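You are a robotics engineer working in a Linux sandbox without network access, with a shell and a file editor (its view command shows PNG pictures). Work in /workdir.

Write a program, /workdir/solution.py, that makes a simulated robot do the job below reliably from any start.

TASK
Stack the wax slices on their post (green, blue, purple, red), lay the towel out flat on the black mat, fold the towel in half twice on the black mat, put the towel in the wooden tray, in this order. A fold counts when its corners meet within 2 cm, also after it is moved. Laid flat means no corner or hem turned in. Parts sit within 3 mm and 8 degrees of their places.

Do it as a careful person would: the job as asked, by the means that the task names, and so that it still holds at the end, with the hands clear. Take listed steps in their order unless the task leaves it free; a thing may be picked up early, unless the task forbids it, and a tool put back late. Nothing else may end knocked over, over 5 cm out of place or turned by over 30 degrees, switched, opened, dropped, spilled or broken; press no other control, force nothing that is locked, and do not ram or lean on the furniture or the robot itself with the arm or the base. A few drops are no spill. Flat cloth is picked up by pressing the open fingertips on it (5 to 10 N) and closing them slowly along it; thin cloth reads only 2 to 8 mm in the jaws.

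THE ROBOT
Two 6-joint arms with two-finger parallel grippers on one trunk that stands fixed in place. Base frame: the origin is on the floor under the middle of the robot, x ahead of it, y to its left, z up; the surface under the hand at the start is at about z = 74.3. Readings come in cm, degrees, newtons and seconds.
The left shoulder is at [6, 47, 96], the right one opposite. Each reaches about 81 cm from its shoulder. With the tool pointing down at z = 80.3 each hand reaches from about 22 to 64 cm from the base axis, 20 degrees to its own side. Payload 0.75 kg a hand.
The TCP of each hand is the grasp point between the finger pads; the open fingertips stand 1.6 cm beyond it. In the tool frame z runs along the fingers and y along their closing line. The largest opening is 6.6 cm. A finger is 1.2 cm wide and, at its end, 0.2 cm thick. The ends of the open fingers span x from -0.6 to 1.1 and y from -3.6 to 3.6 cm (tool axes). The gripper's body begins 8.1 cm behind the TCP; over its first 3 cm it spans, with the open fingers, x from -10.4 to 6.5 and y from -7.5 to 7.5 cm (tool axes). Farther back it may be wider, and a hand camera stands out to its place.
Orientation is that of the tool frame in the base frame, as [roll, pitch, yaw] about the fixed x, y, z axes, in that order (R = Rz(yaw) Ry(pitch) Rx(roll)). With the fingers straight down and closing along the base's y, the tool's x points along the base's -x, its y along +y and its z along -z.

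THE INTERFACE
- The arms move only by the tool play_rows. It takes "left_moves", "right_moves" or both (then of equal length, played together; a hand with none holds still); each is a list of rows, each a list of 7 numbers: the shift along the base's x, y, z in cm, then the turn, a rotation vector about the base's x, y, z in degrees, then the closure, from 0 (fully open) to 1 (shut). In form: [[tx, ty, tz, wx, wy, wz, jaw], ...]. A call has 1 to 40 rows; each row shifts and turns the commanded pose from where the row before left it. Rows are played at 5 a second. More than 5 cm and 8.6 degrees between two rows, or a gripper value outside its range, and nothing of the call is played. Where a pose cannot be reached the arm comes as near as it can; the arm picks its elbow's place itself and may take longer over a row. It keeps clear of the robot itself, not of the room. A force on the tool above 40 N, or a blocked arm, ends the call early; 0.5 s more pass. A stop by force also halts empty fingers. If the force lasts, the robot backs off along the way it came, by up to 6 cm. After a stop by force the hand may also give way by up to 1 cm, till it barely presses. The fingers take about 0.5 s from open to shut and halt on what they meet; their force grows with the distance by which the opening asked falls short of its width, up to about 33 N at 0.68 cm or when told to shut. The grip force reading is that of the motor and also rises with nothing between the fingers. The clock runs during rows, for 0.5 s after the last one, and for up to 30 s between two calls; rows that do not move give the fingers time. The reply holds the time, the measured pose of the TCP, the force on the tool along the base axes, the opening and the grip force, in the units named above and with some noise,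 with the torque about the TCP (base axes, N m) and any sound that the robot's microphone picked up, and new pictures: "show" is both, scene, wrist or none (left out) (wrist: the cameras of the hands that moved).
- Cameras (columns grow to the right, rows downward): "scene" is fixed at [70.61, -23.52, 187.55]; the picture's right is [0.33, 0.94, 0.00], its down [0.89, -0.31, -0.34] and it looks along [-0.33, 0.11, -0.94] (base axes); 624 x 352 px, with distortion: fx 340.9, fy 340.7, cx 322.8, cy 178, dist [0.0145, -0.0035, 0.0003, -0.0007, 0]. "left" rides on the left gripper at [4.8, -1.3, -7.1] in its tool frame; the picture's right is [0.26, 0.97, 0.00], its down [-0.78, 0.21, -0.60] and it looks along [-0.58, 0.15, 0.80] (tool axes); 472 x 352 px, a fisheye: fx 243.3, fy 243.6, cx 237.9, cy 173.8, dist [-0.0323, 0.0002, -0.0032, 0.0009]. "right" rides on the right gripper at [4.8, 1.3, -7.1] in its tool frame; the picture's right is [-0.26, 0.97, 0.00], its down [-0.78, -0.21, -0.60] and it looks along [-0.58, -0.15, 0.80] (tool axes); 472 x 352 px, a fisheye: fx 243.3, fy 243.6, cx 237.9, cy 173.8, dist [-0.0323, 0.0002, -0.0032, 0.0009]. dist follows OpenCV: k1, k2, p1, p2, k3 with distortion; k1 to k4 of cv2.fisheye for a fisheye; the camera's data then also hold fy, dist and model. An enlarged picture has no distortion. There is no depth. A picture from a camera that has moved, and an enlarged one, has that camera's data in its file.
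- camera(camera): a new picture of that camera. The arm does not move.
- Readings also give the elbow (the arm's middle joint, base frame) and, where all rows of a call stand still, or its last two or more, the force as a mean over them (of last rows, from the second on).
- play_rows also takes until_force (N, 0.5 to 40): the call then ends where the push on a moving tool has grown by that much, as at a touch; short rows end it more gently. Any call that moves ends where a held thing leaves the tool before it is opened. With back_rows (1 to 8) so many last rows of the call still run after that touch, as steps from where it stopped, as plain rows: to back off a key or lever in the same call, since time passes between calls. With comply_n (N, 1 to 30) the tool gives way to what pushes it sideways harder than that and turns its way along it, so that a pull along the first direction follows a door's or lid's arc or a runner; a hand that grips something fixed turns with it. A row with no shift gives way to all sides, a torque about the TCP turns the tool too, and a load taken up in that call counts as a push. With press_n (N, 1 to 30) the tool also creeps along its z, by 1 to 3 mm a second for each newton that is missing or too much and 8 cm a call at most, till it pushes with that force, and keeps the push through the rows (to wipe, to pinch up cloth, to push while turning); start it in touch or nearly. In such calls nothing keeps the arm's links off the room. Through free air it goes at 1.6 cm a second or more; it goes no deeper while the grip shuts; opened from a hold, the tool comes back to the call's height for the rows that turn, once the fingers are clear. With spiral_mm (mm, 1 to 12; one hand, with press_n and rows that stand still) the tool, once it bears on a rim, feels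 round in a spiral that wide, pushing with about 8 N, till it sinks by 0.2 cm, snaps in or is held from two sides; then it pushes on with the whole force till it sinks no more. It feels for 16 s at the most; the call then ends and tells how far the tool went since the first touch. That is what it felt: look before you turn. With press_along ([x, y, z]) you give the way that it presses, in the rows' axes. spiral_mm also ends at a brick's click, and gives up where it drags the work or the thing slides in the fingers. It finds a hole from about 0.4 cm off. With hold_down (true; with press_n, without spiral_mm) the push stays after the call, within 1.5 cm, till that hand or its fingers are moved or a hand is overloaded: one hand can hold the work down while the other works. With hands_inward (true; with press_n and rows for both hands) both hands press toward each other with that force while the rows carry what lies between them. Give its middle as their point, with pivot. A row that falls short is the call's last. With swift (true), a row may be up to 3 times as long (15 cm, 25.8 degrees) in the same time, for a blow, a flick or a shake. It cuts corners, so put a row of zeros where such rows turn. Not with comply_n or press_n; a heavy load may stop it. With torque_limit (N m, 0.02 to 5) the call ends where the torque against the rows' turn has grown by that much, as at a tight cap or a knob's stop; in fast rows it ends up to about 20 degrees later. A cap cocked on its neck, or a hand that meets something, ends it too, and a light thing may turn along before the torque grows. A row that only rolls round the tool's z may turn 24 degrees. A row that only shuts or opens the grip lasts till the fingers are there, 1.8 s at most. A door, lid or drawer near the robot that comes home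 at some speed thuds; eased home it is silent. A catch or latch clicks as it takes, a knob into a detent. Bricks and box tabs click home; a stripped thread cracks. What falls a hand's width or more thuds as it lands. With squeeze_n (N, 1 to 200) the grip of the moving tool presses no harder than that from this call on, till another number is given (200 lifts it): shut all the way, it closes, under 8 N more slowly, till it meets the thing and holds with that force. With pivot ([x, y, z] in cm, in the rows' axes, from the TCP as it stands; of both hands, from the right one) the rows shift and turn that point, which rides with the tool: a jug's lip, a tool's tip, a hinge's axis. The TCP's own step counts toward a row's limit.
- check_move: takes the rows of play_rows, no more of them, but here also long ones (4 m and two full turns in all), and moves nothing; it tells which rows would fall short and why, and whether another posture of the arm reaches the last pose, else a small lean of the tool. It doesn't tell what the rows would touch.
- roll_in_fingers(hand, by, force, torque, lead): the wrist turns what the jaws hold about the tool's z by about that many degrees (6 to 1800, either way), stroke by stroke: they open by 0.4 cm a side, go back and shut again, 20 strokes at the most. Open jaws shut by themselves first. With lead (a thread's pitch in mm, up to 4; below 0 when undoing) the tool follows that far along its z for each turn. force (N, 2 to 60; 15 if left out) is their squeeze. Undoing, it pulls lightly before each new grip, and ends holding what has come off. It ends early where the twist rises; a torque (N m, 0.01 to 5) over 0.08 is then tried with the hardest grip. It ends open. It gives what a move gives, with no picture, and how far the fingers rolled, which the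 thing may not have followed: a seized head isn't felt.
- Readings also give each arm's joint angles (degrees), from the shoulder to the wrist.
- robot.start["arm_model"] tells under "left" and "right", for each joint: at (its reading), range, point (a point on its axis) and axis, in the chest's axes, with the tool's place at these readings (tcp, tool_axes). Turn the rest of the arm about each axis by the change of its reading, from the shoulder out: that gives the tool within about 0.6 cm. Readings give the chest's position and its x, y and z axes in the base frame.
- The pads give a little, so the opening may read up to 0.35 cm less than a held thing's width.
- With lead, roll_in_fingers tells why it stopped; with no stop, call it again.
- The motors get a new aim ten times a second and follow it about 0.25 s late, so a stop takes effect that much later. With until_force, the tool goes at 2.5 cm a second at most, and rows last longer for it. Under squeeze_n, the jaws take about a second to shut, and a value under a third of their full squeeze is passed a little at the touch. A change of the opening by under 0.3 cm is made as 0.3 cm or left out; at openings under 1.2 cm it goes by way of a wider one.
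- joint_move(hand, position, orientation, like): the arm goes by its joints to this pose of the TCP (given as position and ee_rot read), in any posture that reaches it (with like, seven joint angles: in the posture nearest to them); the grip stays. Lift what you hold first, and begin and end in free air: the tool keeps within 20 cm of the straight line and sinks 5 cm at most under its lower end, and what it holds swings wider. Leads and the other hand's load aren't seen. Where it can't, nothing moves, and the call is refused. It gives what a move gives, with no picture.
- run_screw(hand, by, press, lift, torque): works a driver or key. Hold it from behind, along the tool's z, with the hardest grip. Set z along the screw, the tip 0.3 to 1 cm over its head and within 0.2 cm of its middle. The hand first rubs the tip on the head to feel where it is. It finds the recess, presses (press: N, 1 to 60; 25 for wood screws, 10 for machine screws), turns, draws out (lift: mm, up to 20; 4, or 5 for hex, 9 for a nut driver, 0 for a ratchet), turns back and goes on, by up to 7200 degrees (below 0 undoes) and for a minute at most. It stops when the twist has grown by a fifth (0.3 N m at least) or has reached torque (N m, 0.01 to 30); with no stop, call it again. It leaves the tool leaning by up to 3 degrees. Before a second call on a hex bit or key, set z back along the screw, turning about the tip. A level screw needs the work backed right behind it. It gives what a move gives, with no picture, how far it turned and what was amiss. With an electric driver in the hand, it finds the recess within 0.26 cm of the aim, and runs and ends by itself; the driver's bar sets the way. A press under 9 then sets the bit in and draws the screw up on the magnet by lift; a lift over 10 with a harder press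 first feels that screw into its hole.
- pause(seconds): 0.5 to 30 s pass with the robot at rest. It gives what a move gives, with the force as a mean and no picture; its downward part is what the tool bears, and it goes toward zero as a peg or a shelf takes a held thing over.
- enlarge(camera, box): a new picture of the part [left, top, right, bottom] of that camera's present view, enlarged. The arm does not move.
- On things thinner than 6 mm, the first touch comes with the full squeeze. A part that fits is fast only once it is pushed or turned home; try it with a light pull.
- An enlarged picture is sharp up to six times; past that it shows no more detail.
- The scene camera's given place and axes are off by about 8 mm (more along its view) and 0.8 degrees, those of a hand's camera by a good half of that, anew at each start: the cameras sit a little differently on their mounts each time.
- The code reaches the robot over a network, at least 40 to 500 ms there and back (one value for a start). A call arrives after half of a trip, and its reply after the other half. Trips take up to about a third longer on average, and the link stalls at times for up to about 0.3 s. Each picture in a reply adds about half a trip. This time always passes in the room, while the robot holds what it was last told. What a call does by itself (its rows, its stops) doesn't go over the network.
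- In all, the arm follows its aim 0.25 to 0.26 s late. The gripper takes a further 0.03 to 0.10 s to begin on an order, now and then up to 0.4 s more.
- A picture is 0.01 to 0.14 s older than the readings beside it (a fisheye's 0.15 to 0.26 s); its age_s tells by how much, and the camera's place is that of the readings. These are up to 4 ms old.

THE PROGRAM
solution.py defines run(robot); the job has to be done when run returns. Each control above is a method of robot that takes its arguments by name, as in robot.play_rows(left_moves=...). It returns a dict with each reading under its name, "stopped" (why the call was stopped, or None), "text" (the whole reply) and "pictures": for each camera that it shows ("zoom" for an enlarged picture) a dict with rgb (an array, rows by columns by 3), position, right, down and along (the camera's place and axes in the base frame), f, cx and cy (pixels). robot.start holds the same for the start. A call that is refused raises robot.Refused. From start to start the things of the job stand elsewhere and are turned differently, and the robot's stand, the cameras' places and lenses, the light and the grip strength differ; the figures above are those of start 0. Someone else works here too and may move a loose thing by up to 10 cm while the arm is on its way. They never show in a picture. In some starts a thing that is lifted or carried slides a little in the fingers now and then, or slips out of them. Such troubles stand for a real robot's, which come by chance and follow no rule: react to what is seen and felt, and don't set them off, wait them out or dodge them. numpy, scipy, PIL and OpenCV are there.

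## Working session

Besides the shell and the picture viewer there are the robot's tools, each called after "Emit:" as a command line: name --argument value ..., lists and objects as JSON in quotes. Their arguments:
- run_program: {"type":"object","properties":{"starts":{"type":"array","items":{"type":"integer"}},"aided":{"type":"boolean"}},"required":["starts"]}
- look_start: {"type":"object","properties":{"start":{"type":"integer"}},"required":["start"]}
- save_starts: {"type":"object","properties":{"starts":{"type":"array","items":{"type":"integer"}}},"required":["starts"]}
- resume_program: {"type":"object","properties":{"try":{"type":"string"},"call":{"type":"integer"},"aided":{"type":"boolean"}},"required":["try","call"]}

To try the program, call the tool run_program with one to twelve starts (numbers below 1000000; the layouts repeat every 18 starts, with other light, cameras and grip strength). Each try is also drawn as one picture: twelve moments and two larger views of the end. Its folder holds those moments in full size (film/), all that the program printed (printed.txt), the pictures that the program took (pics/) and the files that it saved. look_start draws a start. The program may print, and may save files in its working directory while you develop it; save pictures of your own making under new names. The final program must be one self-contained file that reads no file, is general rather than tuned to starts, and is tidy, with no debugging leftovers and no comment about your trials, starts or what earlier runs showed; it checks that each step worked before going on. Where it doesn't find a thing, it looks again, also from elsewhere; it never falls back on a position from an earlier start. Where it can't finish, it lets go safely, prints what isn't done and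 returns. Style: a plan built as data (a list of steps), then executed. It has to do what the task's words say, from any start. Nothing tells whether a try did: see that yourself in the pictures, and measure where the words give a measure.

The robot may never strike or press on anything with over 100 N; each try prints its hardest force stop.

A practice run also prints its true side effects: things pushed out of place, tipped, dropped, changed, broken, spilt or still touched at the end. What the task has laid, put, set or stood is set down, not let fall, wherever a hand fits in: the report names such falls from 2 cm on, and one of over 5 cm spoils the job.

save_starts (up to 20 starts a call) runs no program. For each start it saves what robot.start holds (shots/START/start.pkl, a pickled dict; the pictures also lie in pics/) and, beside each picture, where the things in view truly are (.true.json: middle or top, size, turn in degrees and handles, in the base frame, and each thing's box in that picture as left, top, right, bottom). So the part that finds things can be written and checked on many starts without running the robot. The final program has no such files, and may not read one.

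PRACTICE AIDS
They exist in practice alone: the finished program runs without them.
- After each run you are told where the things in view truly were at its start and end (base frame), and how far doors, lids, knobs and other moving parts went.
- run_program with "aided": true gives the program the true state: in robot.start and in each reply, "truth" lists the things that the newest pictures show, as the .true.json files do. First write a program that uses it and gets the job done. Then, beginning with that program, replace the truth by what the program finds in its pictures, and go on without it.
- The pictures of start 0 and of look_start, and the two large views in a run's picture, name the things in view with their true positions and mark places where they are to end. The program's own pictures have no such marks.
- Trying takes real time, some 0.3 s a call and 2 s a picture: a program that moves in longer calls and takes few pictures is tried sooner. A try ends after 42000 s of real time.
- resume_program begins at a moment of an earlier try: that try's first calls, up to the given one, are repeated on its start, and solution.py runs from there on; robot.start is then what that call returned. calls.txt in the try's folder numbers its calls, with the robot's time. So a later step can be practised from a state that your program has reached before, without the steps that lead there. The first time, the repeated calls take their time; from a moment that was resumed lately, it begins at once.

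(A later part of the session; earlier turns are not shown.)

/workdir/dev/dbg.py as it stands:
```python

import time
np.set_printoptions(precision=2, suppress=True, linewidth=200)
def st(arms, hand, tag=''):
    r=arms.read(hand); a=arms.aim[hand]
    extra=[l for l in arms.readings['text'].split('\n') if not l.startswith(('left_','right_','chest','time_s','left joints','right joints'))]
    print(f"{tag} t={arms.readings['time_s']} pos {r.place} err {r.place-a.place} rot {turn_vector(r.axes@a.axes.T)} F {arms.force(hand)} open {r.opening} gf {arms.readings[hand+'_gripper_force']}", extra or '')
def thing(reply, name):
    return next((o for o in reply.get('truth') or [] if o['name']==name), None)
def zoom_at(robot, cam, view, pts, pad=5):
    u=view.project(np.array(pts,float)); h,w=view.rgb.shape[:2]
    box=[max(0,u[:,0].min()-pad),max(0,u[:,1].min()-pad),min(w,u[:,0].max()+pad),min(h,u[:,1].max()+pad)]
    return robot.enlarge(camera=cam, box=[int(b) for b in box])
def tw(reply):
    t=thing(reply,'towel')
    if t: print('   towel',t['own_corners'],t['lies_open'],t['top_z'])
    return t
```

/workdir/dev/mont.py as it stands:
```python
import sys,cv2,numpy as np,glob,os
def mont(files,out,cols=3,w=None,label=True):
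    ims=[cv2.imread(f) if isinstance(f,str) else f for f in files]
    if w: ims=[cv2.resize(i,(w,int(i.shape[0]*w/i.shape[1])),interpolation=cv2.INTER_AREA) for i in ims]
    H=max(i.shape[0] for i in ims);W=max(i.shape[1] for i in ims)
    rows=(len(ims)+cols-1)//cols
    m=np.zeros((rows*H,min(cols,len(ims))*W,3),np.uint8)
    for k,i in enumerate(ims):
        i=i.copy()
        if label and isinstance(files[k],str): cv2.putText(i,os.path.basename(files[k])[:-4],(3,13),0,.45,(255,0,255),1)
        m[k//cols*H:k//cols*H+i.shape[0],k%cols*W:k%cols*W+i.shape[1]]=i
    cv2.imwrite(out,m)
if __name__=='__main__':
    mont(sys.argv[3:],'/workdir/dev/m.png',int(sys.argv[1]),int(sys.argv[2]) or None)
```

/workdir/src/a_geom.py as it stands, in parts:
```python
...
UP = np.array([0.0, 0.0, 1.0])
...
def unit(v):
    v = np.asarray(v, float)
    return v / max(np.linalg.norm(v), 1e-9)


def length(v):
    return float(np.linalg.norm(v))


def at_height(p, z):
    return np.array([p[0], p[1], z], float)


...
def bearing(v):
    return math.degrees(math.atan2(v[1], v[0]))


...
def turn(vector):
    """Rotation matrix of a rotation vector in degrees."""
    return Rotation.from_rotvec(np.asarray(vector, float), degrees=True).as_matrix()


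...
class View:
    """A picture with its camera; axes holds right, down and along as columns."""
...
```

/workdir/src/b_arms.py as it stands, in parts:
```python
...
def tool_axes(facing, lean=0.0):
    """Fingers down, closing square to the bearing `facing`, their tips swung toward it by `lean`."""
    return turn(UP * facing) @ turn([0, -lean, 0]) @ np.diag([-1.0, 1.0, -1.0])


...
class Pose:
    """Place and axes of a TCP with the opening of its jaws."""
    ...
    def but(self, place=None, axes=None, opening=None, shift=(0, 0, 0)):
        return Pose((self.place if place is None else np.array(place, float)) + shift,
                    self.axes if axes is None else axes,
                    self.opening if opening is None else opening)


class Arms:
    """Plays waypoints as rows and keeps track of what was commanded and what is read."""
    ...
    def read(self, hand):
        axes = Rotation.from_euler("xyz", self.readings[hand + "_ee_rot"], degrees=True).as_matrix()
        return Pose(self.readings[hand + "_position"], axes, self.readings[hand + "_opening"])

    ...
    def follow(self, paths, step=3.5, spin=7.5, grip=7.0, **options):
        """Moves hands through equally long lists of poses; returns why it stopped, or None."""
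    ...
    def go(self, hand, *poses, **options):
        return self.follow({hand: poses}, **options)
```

Emit:
run_program --starts '[0,3,8]' --aided true

```text
start 0: the program ran to its end; ended at 29 s after 8 calls; force stops 0; side effects: none; picture: runs/004_start0/film.png
truly, at the start (base frame, cm): stepped ring post middle [26.9, 22.3, 78.7], turned 158.0 degrees; wax ring slice middle [36.7, 22.1, 74.6], turned -35.0 degrees; wax ring slice middle [36.1, 31.9, 74.6], turned -65.0 degrees; wax ring slice middle [40.1, 39.3, 74.6], turned 171.0 degrees; wax ring slice middle [28.0, 38.2, 74.6], turned -97.0 degrees; towel middle [58.0, 34.2, 76.0], its own corners [[52.7, 45.3, 78.3], [48.8, 29.0, 79.6], [64.9, 23.2, 78.2], [69.0, 41.7, 74.7]], 38% lying open; black mat top [48.5, -5.0, 74.3], turned -90.0 degrees; wooden tray top [48.5, -46.0, 74.5], turned -98.0 degrees; washing tub middle [58.2, 34.2, 76.5], turned -101.0 degrees
truly, at the end (base frame, cm): stepped ring post middle [26.9, 22.3, 78.7], turned 158.0 degrees; wax ring slice middle [36.1, 31.9, 74.6], turned -65.0 degrees; wax ring slice middle [40.1, 39.3, 74.6], turned 171.0 degrees; towel middle [58.0, 34.2, 75.9], its own corners [[53.2, 45.1, 77.7], [48.8, 29.0, 79.6], [64.9, 23.2, 78.2], [69.0, 41.7, 74.7]], 38% lying open; black mat top [48.5, -5.0, 74.3], turned -90.0 degrees; wooden tray top [48.5, -46.0, 74.5], turned -98.0 degrees; washing tub middle [58.2, 34.2, 76.5], turned -101.0 degrees; wooden tray middle [48.5, -46.0, 75.2], turned -98.0 degrees
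wall 1798695529.4333837
 t=3.3 pos [53.28 42.67 85.86] err [-0.63 -0.1  -0.14] rot [-0.91  1.45  0.07] F [-8.4  0.1  1.1] open 3.39 gf 0.0 
 t=5.2 pos [53.89 42.65 78.16] err [-0.02 -0.12  0.36] rot [-1.06  0.6  -0.03] F [ 1.2 -0.2  2.9] open 3.39 gf 0.0 
 t=12.4 pos [53.67 42.7  77.61] err [-0.24 -0.07  0.11] rot [-1.02  0.73 -0.03] F [-1.   0.   1.9] open 0.0 gf 5.5 
real 67.22217106819153
 t=16.7 pos [ 58.74  34.19 122.14] err [ 0.74 -0.01 -1.86] rot [ 0.48  1.95 -0.26] F [ 0.9  0.8 -2.6] open 0.0 gf 6.0 
   towel [[53.2, 45.1, 77.7], [48.8, 29.0, 79.6], [64.9, 23.2, 78.2], [69.0, 41.7, 74.7]] 0.38 79.6
 t=21.1 pos [ 40.11 -12.2  119.99] err [ 0.11 -0.2  -1.01] rot [ 0.6   0.37 -0.1 ] F [-6.2 10.8 -5. ] open 0.0 gf 6.0 
   towel [[53.2, 45.1, 77.7], [48.8, 29.0, 79.6], [64.9, 23.2, 78.2], [69.0, 41.7, 74.7]] 0.38 79.6
 t=26.1 pos [46.93 13.72 84.27] err [-0.07 -0.28  0.27] rot [-1.17  0.14  0.09] F [1.  0.6 2.4] open 0.0 gf 5.9 
   towel [[53.2, 45.1, 77.7], [48.8, 29.0, 79.6], [64.9, 23.2, 78.2], [69.0, 41.7, 74.7]] 0.38 79.6
real 109.32786631584167

start 3: the program ran to its end; ended at 28 s after 8 calls; force stops 0; side effects: none; picture: runs/004_start3/film.png
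truly, at the start (base frame, cm): stepped ring post middle [32.0, 20.3, 78.7], turned -123.0 degrees; wax ring slice middle [38.8, 35.0, 74.6], turned -143.0 degrees; wax ring slice middle [27.4, 40.8, 74.6], turned -116.0 degrees; wax ring slice middle [30.6, 34.8, 74.6], turned -62.0 degrees; wax ring slice middle [34.6, 29.0, 74.6], turned 113.0 degrees; towel middle [55.2, 28.1, 76.0], its own corners [[49.0, 38.8, 78.3], [46.4, 22.2, 79.6], [62.8, 17.6, 78.2], [65.6, 36.4, 74.7]], 38% lying open; black mat top [48.5, -10.0, 74.3], turned -90.0 degrees; wooden tray top [40.7, -48.4, 74.5], turned -76.0 degrees; washing tub middle [55.4, 28.1, 76.5], turned -97.0 degrees
truly, at the end (base frame, cm): stepped ring post middle [32.0, 20.3, 78.7], turned -123.0 degrees; wax ring slice middle [38.8, 35.0, 74.6], turned -143.0 degrees; wax ring slice middle [27.4, 40.8, 74.6], turned -116.0 degrees; wax ring slice middle [30.6, 34.8, 74.6], turned -62.0 degrees; wax ring slice middle [34.6, 29.0, 74.6], turned 113.0 degrees; towel middle [55.7, 28.5, 75.9], its own corners [[49.7, 39.2, 78.5], [47.1, 22.7, 79.6], [64.0, 17.4, 77.4], [65.2, 36.1, 74.7]], 37% lying open; black mat top [48.5, -10.0, 74.3], turned -90.0 degrees; wooden tray top [40.7, -48.4, 74.5], turned -76.0 degrees; washing tub middle [56.1, 28.3, 76.5], turned -98.0 degrees; wooden tray middle [40.7, -48.4, 75.2], turned -76.0 degrees
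wall 1798695530.8488243
 t=3.8 pos [63.4  34.94 85.42] err [-0.48 -0.09 -0.58] rot [ 0.71  0.68 -0.39] F [-13.    4.3  -0.9] open 3.3 gf 0.1 
 t=5.6 pos [64.14 34.7  76.65] err [ 0.26 -0.33  1.45] rot [ 0.22 -1.23 -0.52] F [-7.7  1.3 14.9] open 3.25 gf 0.1 
 t=12.8 pos [64.54 34.55 76.57] err [ 0.66 -0.48  1.67] rot [ 0.26 -2.22 -0.76] F [ 1.  -0.6 14.3] open 0.0 gf 13.2 
real 85.9579586982727
 t=17.1 pos [ 55.9   27.74 122.06] err [ 0.7  -0.36 -1.94] rot [0.5  2.05 0.04] F [-0.4 -0.5 -2.9] open 0.0 gf 13.1 
   towel [[49.7, 39.2, 78.5], [47.1, 22.7, 79.6], [64.0, 17.4, 77.4], [65.2, 36.1, 74.7]] 0.37 79.6
 t=20.7 pos [ 40.4  -12.04 119.79] err [ 0.4  -0.04 -1.21] rot [0.79 0.63 0.11] F [-7.  10.2 -4.6] open 0.0 gf 13.4 
   towel [[49.7, 39.2, 78.5], [47.1, 22.7, 79.6], [64.0, 17.4, 77.4], [65.2, 36.1, 74.7]] 0.37 79.6
 t=25.4 pos [47.07 13.92 84.23] err [ 0.07 -0.08  0.23] rot [-0.81  0.33  0.15] F [ 1.4 -0.9  1.6] open 0.0 gf 13.1 
   towel [[49.7, 39.2, 78.5], [47.1, 22.7, 79.6], [64.0, 17.4, 77.4], [65.2, 36.1, 74.7]] 0.37 79.6
real 125.74900937080383

start 8: the program ran to its end; ended at 21 s after 8 calls; force stops 0; side effects: none; picture: runs/004_start8/film.png
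truly, at the start (base frame, cm): stepped ring post middle [34.1, 28.8, 78.7], turned -85.0 degrees; wax ring slice middle [28.9, 42.5, 74.6], turned 179.0 degrees; wax ring slice middle [38.4, 51.4, 74.6], turned 84.0 degrees; wax ring slice middle [34.7, 40.7, 74.6], turned -142.0 degrees; wax ring slice middle [30.6, 50.2, 74.6], turned 107.0 degrees; towel middle [54.2, 36.4, 76.0], its own corners [[45.7, 45.3, 78.3], [47.1, 28.6, 79.6], [64.2, 28.0, 78.2], [62.4, 46.9, 74.7]], 38% lying open; black mat top [48.5, 0.0, 74.3], turned -90.0 degrees; wooden tray top [43.8, -38.3, 74.5], turned -90.0 degrees; washing tub middle [54.4, 36.4, 76.5], turned -83.0 degrees
truly, at the end (base frame, cm): stepped ring post middle [34.1, 28.8, 78.7], turned -85.0 degrees; wax ring slice middle [38.4, 51.4, 74.6], turned 84.0 degrees; wax ring slice middle [34.7, 40.7, 74.6], turned -142.0 degrees; wax ring slice middle [30.6, 50.2, 74.6], turned 107.0 degrees; towel middle [54.2, 36.5, 75.9], its own corners [[43.8, 45.3, 79.3], [47.0, 28.6, 79.6], [64.2, 28.2, 78.1], [62.4, 46.9, 74.7]], 38% lying open; black mat top [48.5, 0.0, 74.3], turned -90.0 degrees; wooden tray top [43.8, -38.3, 74.5], turned -90.0 degrees; washing tub middle [54.4, 36.5, 76.5], turned -83.0 degrees; wooden tray middle [43.8, -38.3, 75.2], turned -90.0 degrees
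wall 1798695528.812831
 t=4.0 pos [47.09 43.52 85.75] err [-0.54  0.24 -0.25] rot [-0.69  0.86  0.22] F [-6.   1.2  0.4] open 3.31 gf 0.1 
 t=5.7 pos [47.74 43.11 78.25] err [ 0.11 -0.17  0.45] rot [-0.92 -0.19 -0.09] F [0.6 0.  4.2] open 3.28 gf 0.0 
 t=7.5 pos [47.49 43.27 77.68] err [-0.14 -0.01  0.18] rot [-0.63  0.23 -0.18] F [-2.2 -0.5  3.6] open 0.23 gf 22.1 
real 35.87303352355957
 t=9.7 pos [51.52 39.19 89.32] err [0. 0. 0.] rot [0. 0. 0.] F [ 1.5 -1.4  0.2] open 0.0 gf 8.0 ['stopped in row 6 (left hand): the held thing left the tool; the commanded pose is now the measured one']
   towel [[43.8, 45.3, 79.3], [47.0, 28.6, 79.6], [64.2, 28.2, 78.1], [62.4, 46.9, 74.7]] 0.38 79.6
 t=14.6 pos [ 40.6  -12.32 120.26] err [ 0.6  -0.32 -0.74] rot [1.18 0.35 0.57] F [-6.  12.2 -5.3] open 0.0 gf 7.8 
   towel [[43.8, 45.3, 79.3], [47.0, 28.6, 79.6], [64.2, 28.2, 78.1], [62.4, 46.9, 74.7]] 0.38 79.6
 t=19.2 pos [47.44 13.82 84.57] err [ 0.44 -0.18  0.57] rot [-0.37 -0.65  0.05] F [ 1.6 -0.5  1.6] open 0.0 gf 7.8 
   towel [[43.8, 45.3, 79.3], [47.0, 28.6, 79.6], [64.2, 28.2, 78.1], [62.4, 46.9, 74.7]] 0.38 79.6
real 82.75345182418823
```

```bash
cd /workdir; for D in $(ls -d runs/* | tail -3); do grep -E "wall|real" $D/printed.txt; done; python3 dev/mont.py 5 380 runs/004*/pics/00[1-9]*.png runs/004*/pics/01*.png
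```

```text
wall 1798695529.4333837
real 67.22217106819153
real 109.32786631584167
wall 1798695530.8488243
real 85.9579586982727
real 125.74900937080383
wall 1798695528.812831
real 35.87303352355957
real 82.75345182418823
```

```bash
cd /workdir; python3 dev/mont.py 3 0 runs/004*/pics/00[1-3]_left.png
```

```text
(no output)
```

View /workdir/dev/m.png

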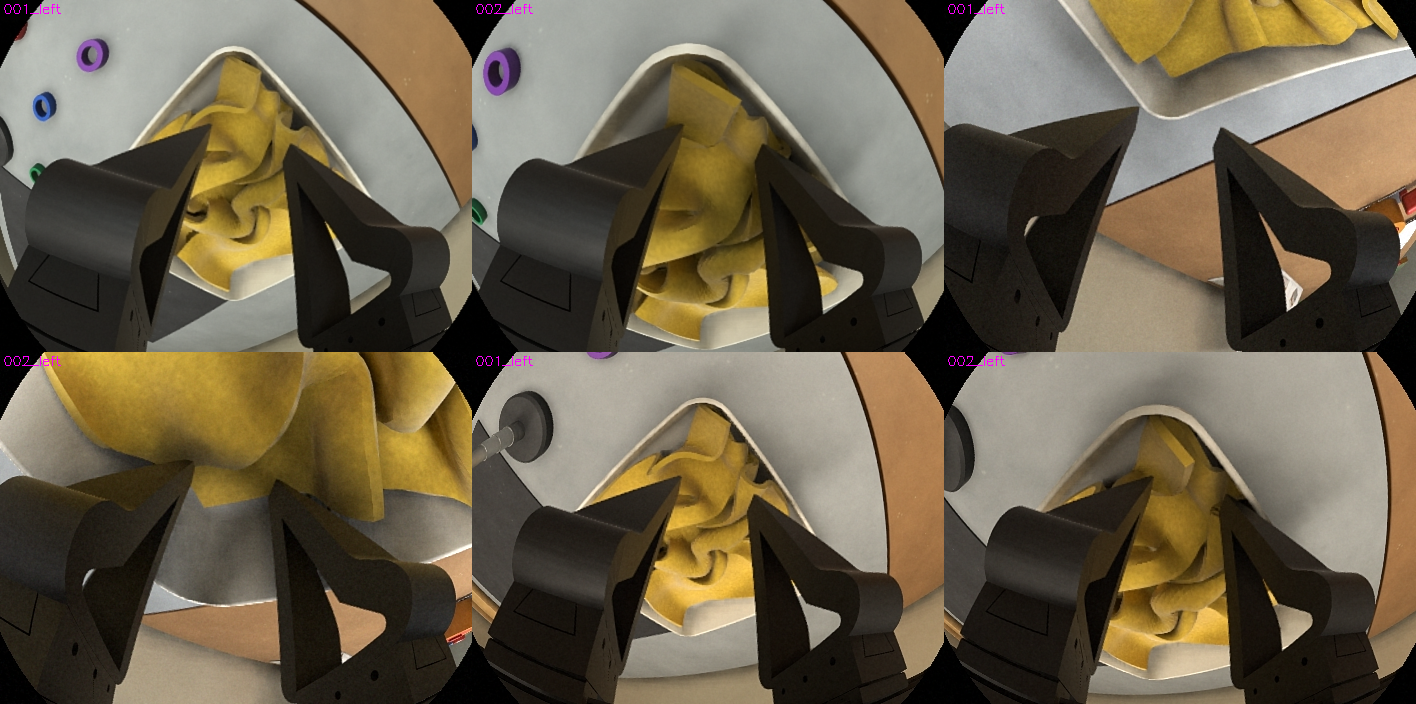

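```bash
cd /workdir; cat > dev/mkkeys.py <<'E'
import pickle,glob
K={}
for f in glob.glob('/workdir/shots/*/start.pkl'):
    d=pickle.load(open(f,'rb')); K[int(f.split('/')[-2])]=[float(x) for x in d['pictures']['scene']['position']]
open('/workdir/dev/keys.py','w').write(f'''
KEYS={K}
def which(view):
    return min(KEYS,key=lambda k:length(view.position-KEYS[k]))
''')
E
python3 dev/mkkeys.py
cat > dev/e3.py <<'E'
def run(robot):
    arms=Arms(robot); L='left'; R='right'
    sv=View(robot.start['pictures']['scene']); n=which(sv)
    t0=time.time(); print('wall',t0)
    t=thing(robot.start,'towel'); mat=np.array(thing(robot.start,'black mat')['top'])
    c=np.array(t['own_corners']); mid=np.array(t['centre'])
    k,inset,op,yaw,sq={0:(0,2.8,3.4,0,0),1:(0,3.5,4.5,0,0),2:(0,2.8,3.4,0,30),3:(3,3.5,3.4,0,0),4:(0,3,4,90,0),5:(0,2,3,0,0),
       6:(3,3.5,3.4,0,30),7:(3,2.5,5,-90,0),8:(3,4,4.5,0,0),9:(1,3.5,3.4,0,0),10:(1,3.5,4,-90,0),11:(1,5,4.5,0,0)}[n]
    print(n,k,inset,op,yaw,sq)
    d=unit(at_height(mid-c[k],0))
    g=at_height(c[k]+inset*d,76.3); f=bearing(d if k<2 else -d)+yaw
    lean=0 if k<2 else 10
    A=turn(np.cross(unit(at_height(g-[6,47,0],0)),UP)*lean)@tool_axes(f)
    arms.follow({L:[Pose(at_height(g,85),A,op)],R:[Pose([25,-45,100],tool_axes(70,45),6.6)]},step=4.8,spin=8.5); 
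    arms.go(L,Pose(g,A,op),show='wrist',step=2); st(arms,L)
    if sq: arms.go(L,arms.aim[L].but(opening=0),show='wrist',press_n=7,squeeze_n=sq)
    else: arms.go(L,arms.aim[L].but(opening=0),grip=.6,show='wrist',press_n=7)
    st(arms,L)
    arms.aim[L]=arms.read(L).but(opening=0,axes=A)
    arms.go(L,arms.aim[L].but(shift=[0,0,4]+2*d),step=1.5,show='wrist'); st(arms,L)
    print('real',time.time()-t0)
    if arms.read(L).opening<.05: return
    if arms.go(L,Pose(at_height(mid,98),tool_axes(f/2,20),0),Pose(at_height(mid,124),tool_axes(-20,70),0),step=3,show='both'): return st(arms,L)
    tw(arms.readings)
    arms.go(L,Pose([40,-12,121],tool_axes(-60,80),0),step=3); st(arms,L); robot.enlarge(camera='right',box=[120,100,360,340])
    arms.go(L,Pose([41,-12,112],tool_axes(-60,65),0),Pose([47,14,84],tool_axes(-50,30),0),step=2.5); st(arms,L)
    tw(zoom_at(robot,'scene',sv,[[30,-22,74],[30,18,74],[60,-22,74],[60,18,74]]))
    arms.go(R,Pose([38,-20,92],tool_axes(60,10),6.6),step=4.5,show='wrist')
    print('real',time.time()-t0)
E
cat src/a_geom.py src/b_arms.py dev/dbg.py dev/keys.py dev/e3.py > solution.py
```

```text
(no output)
```

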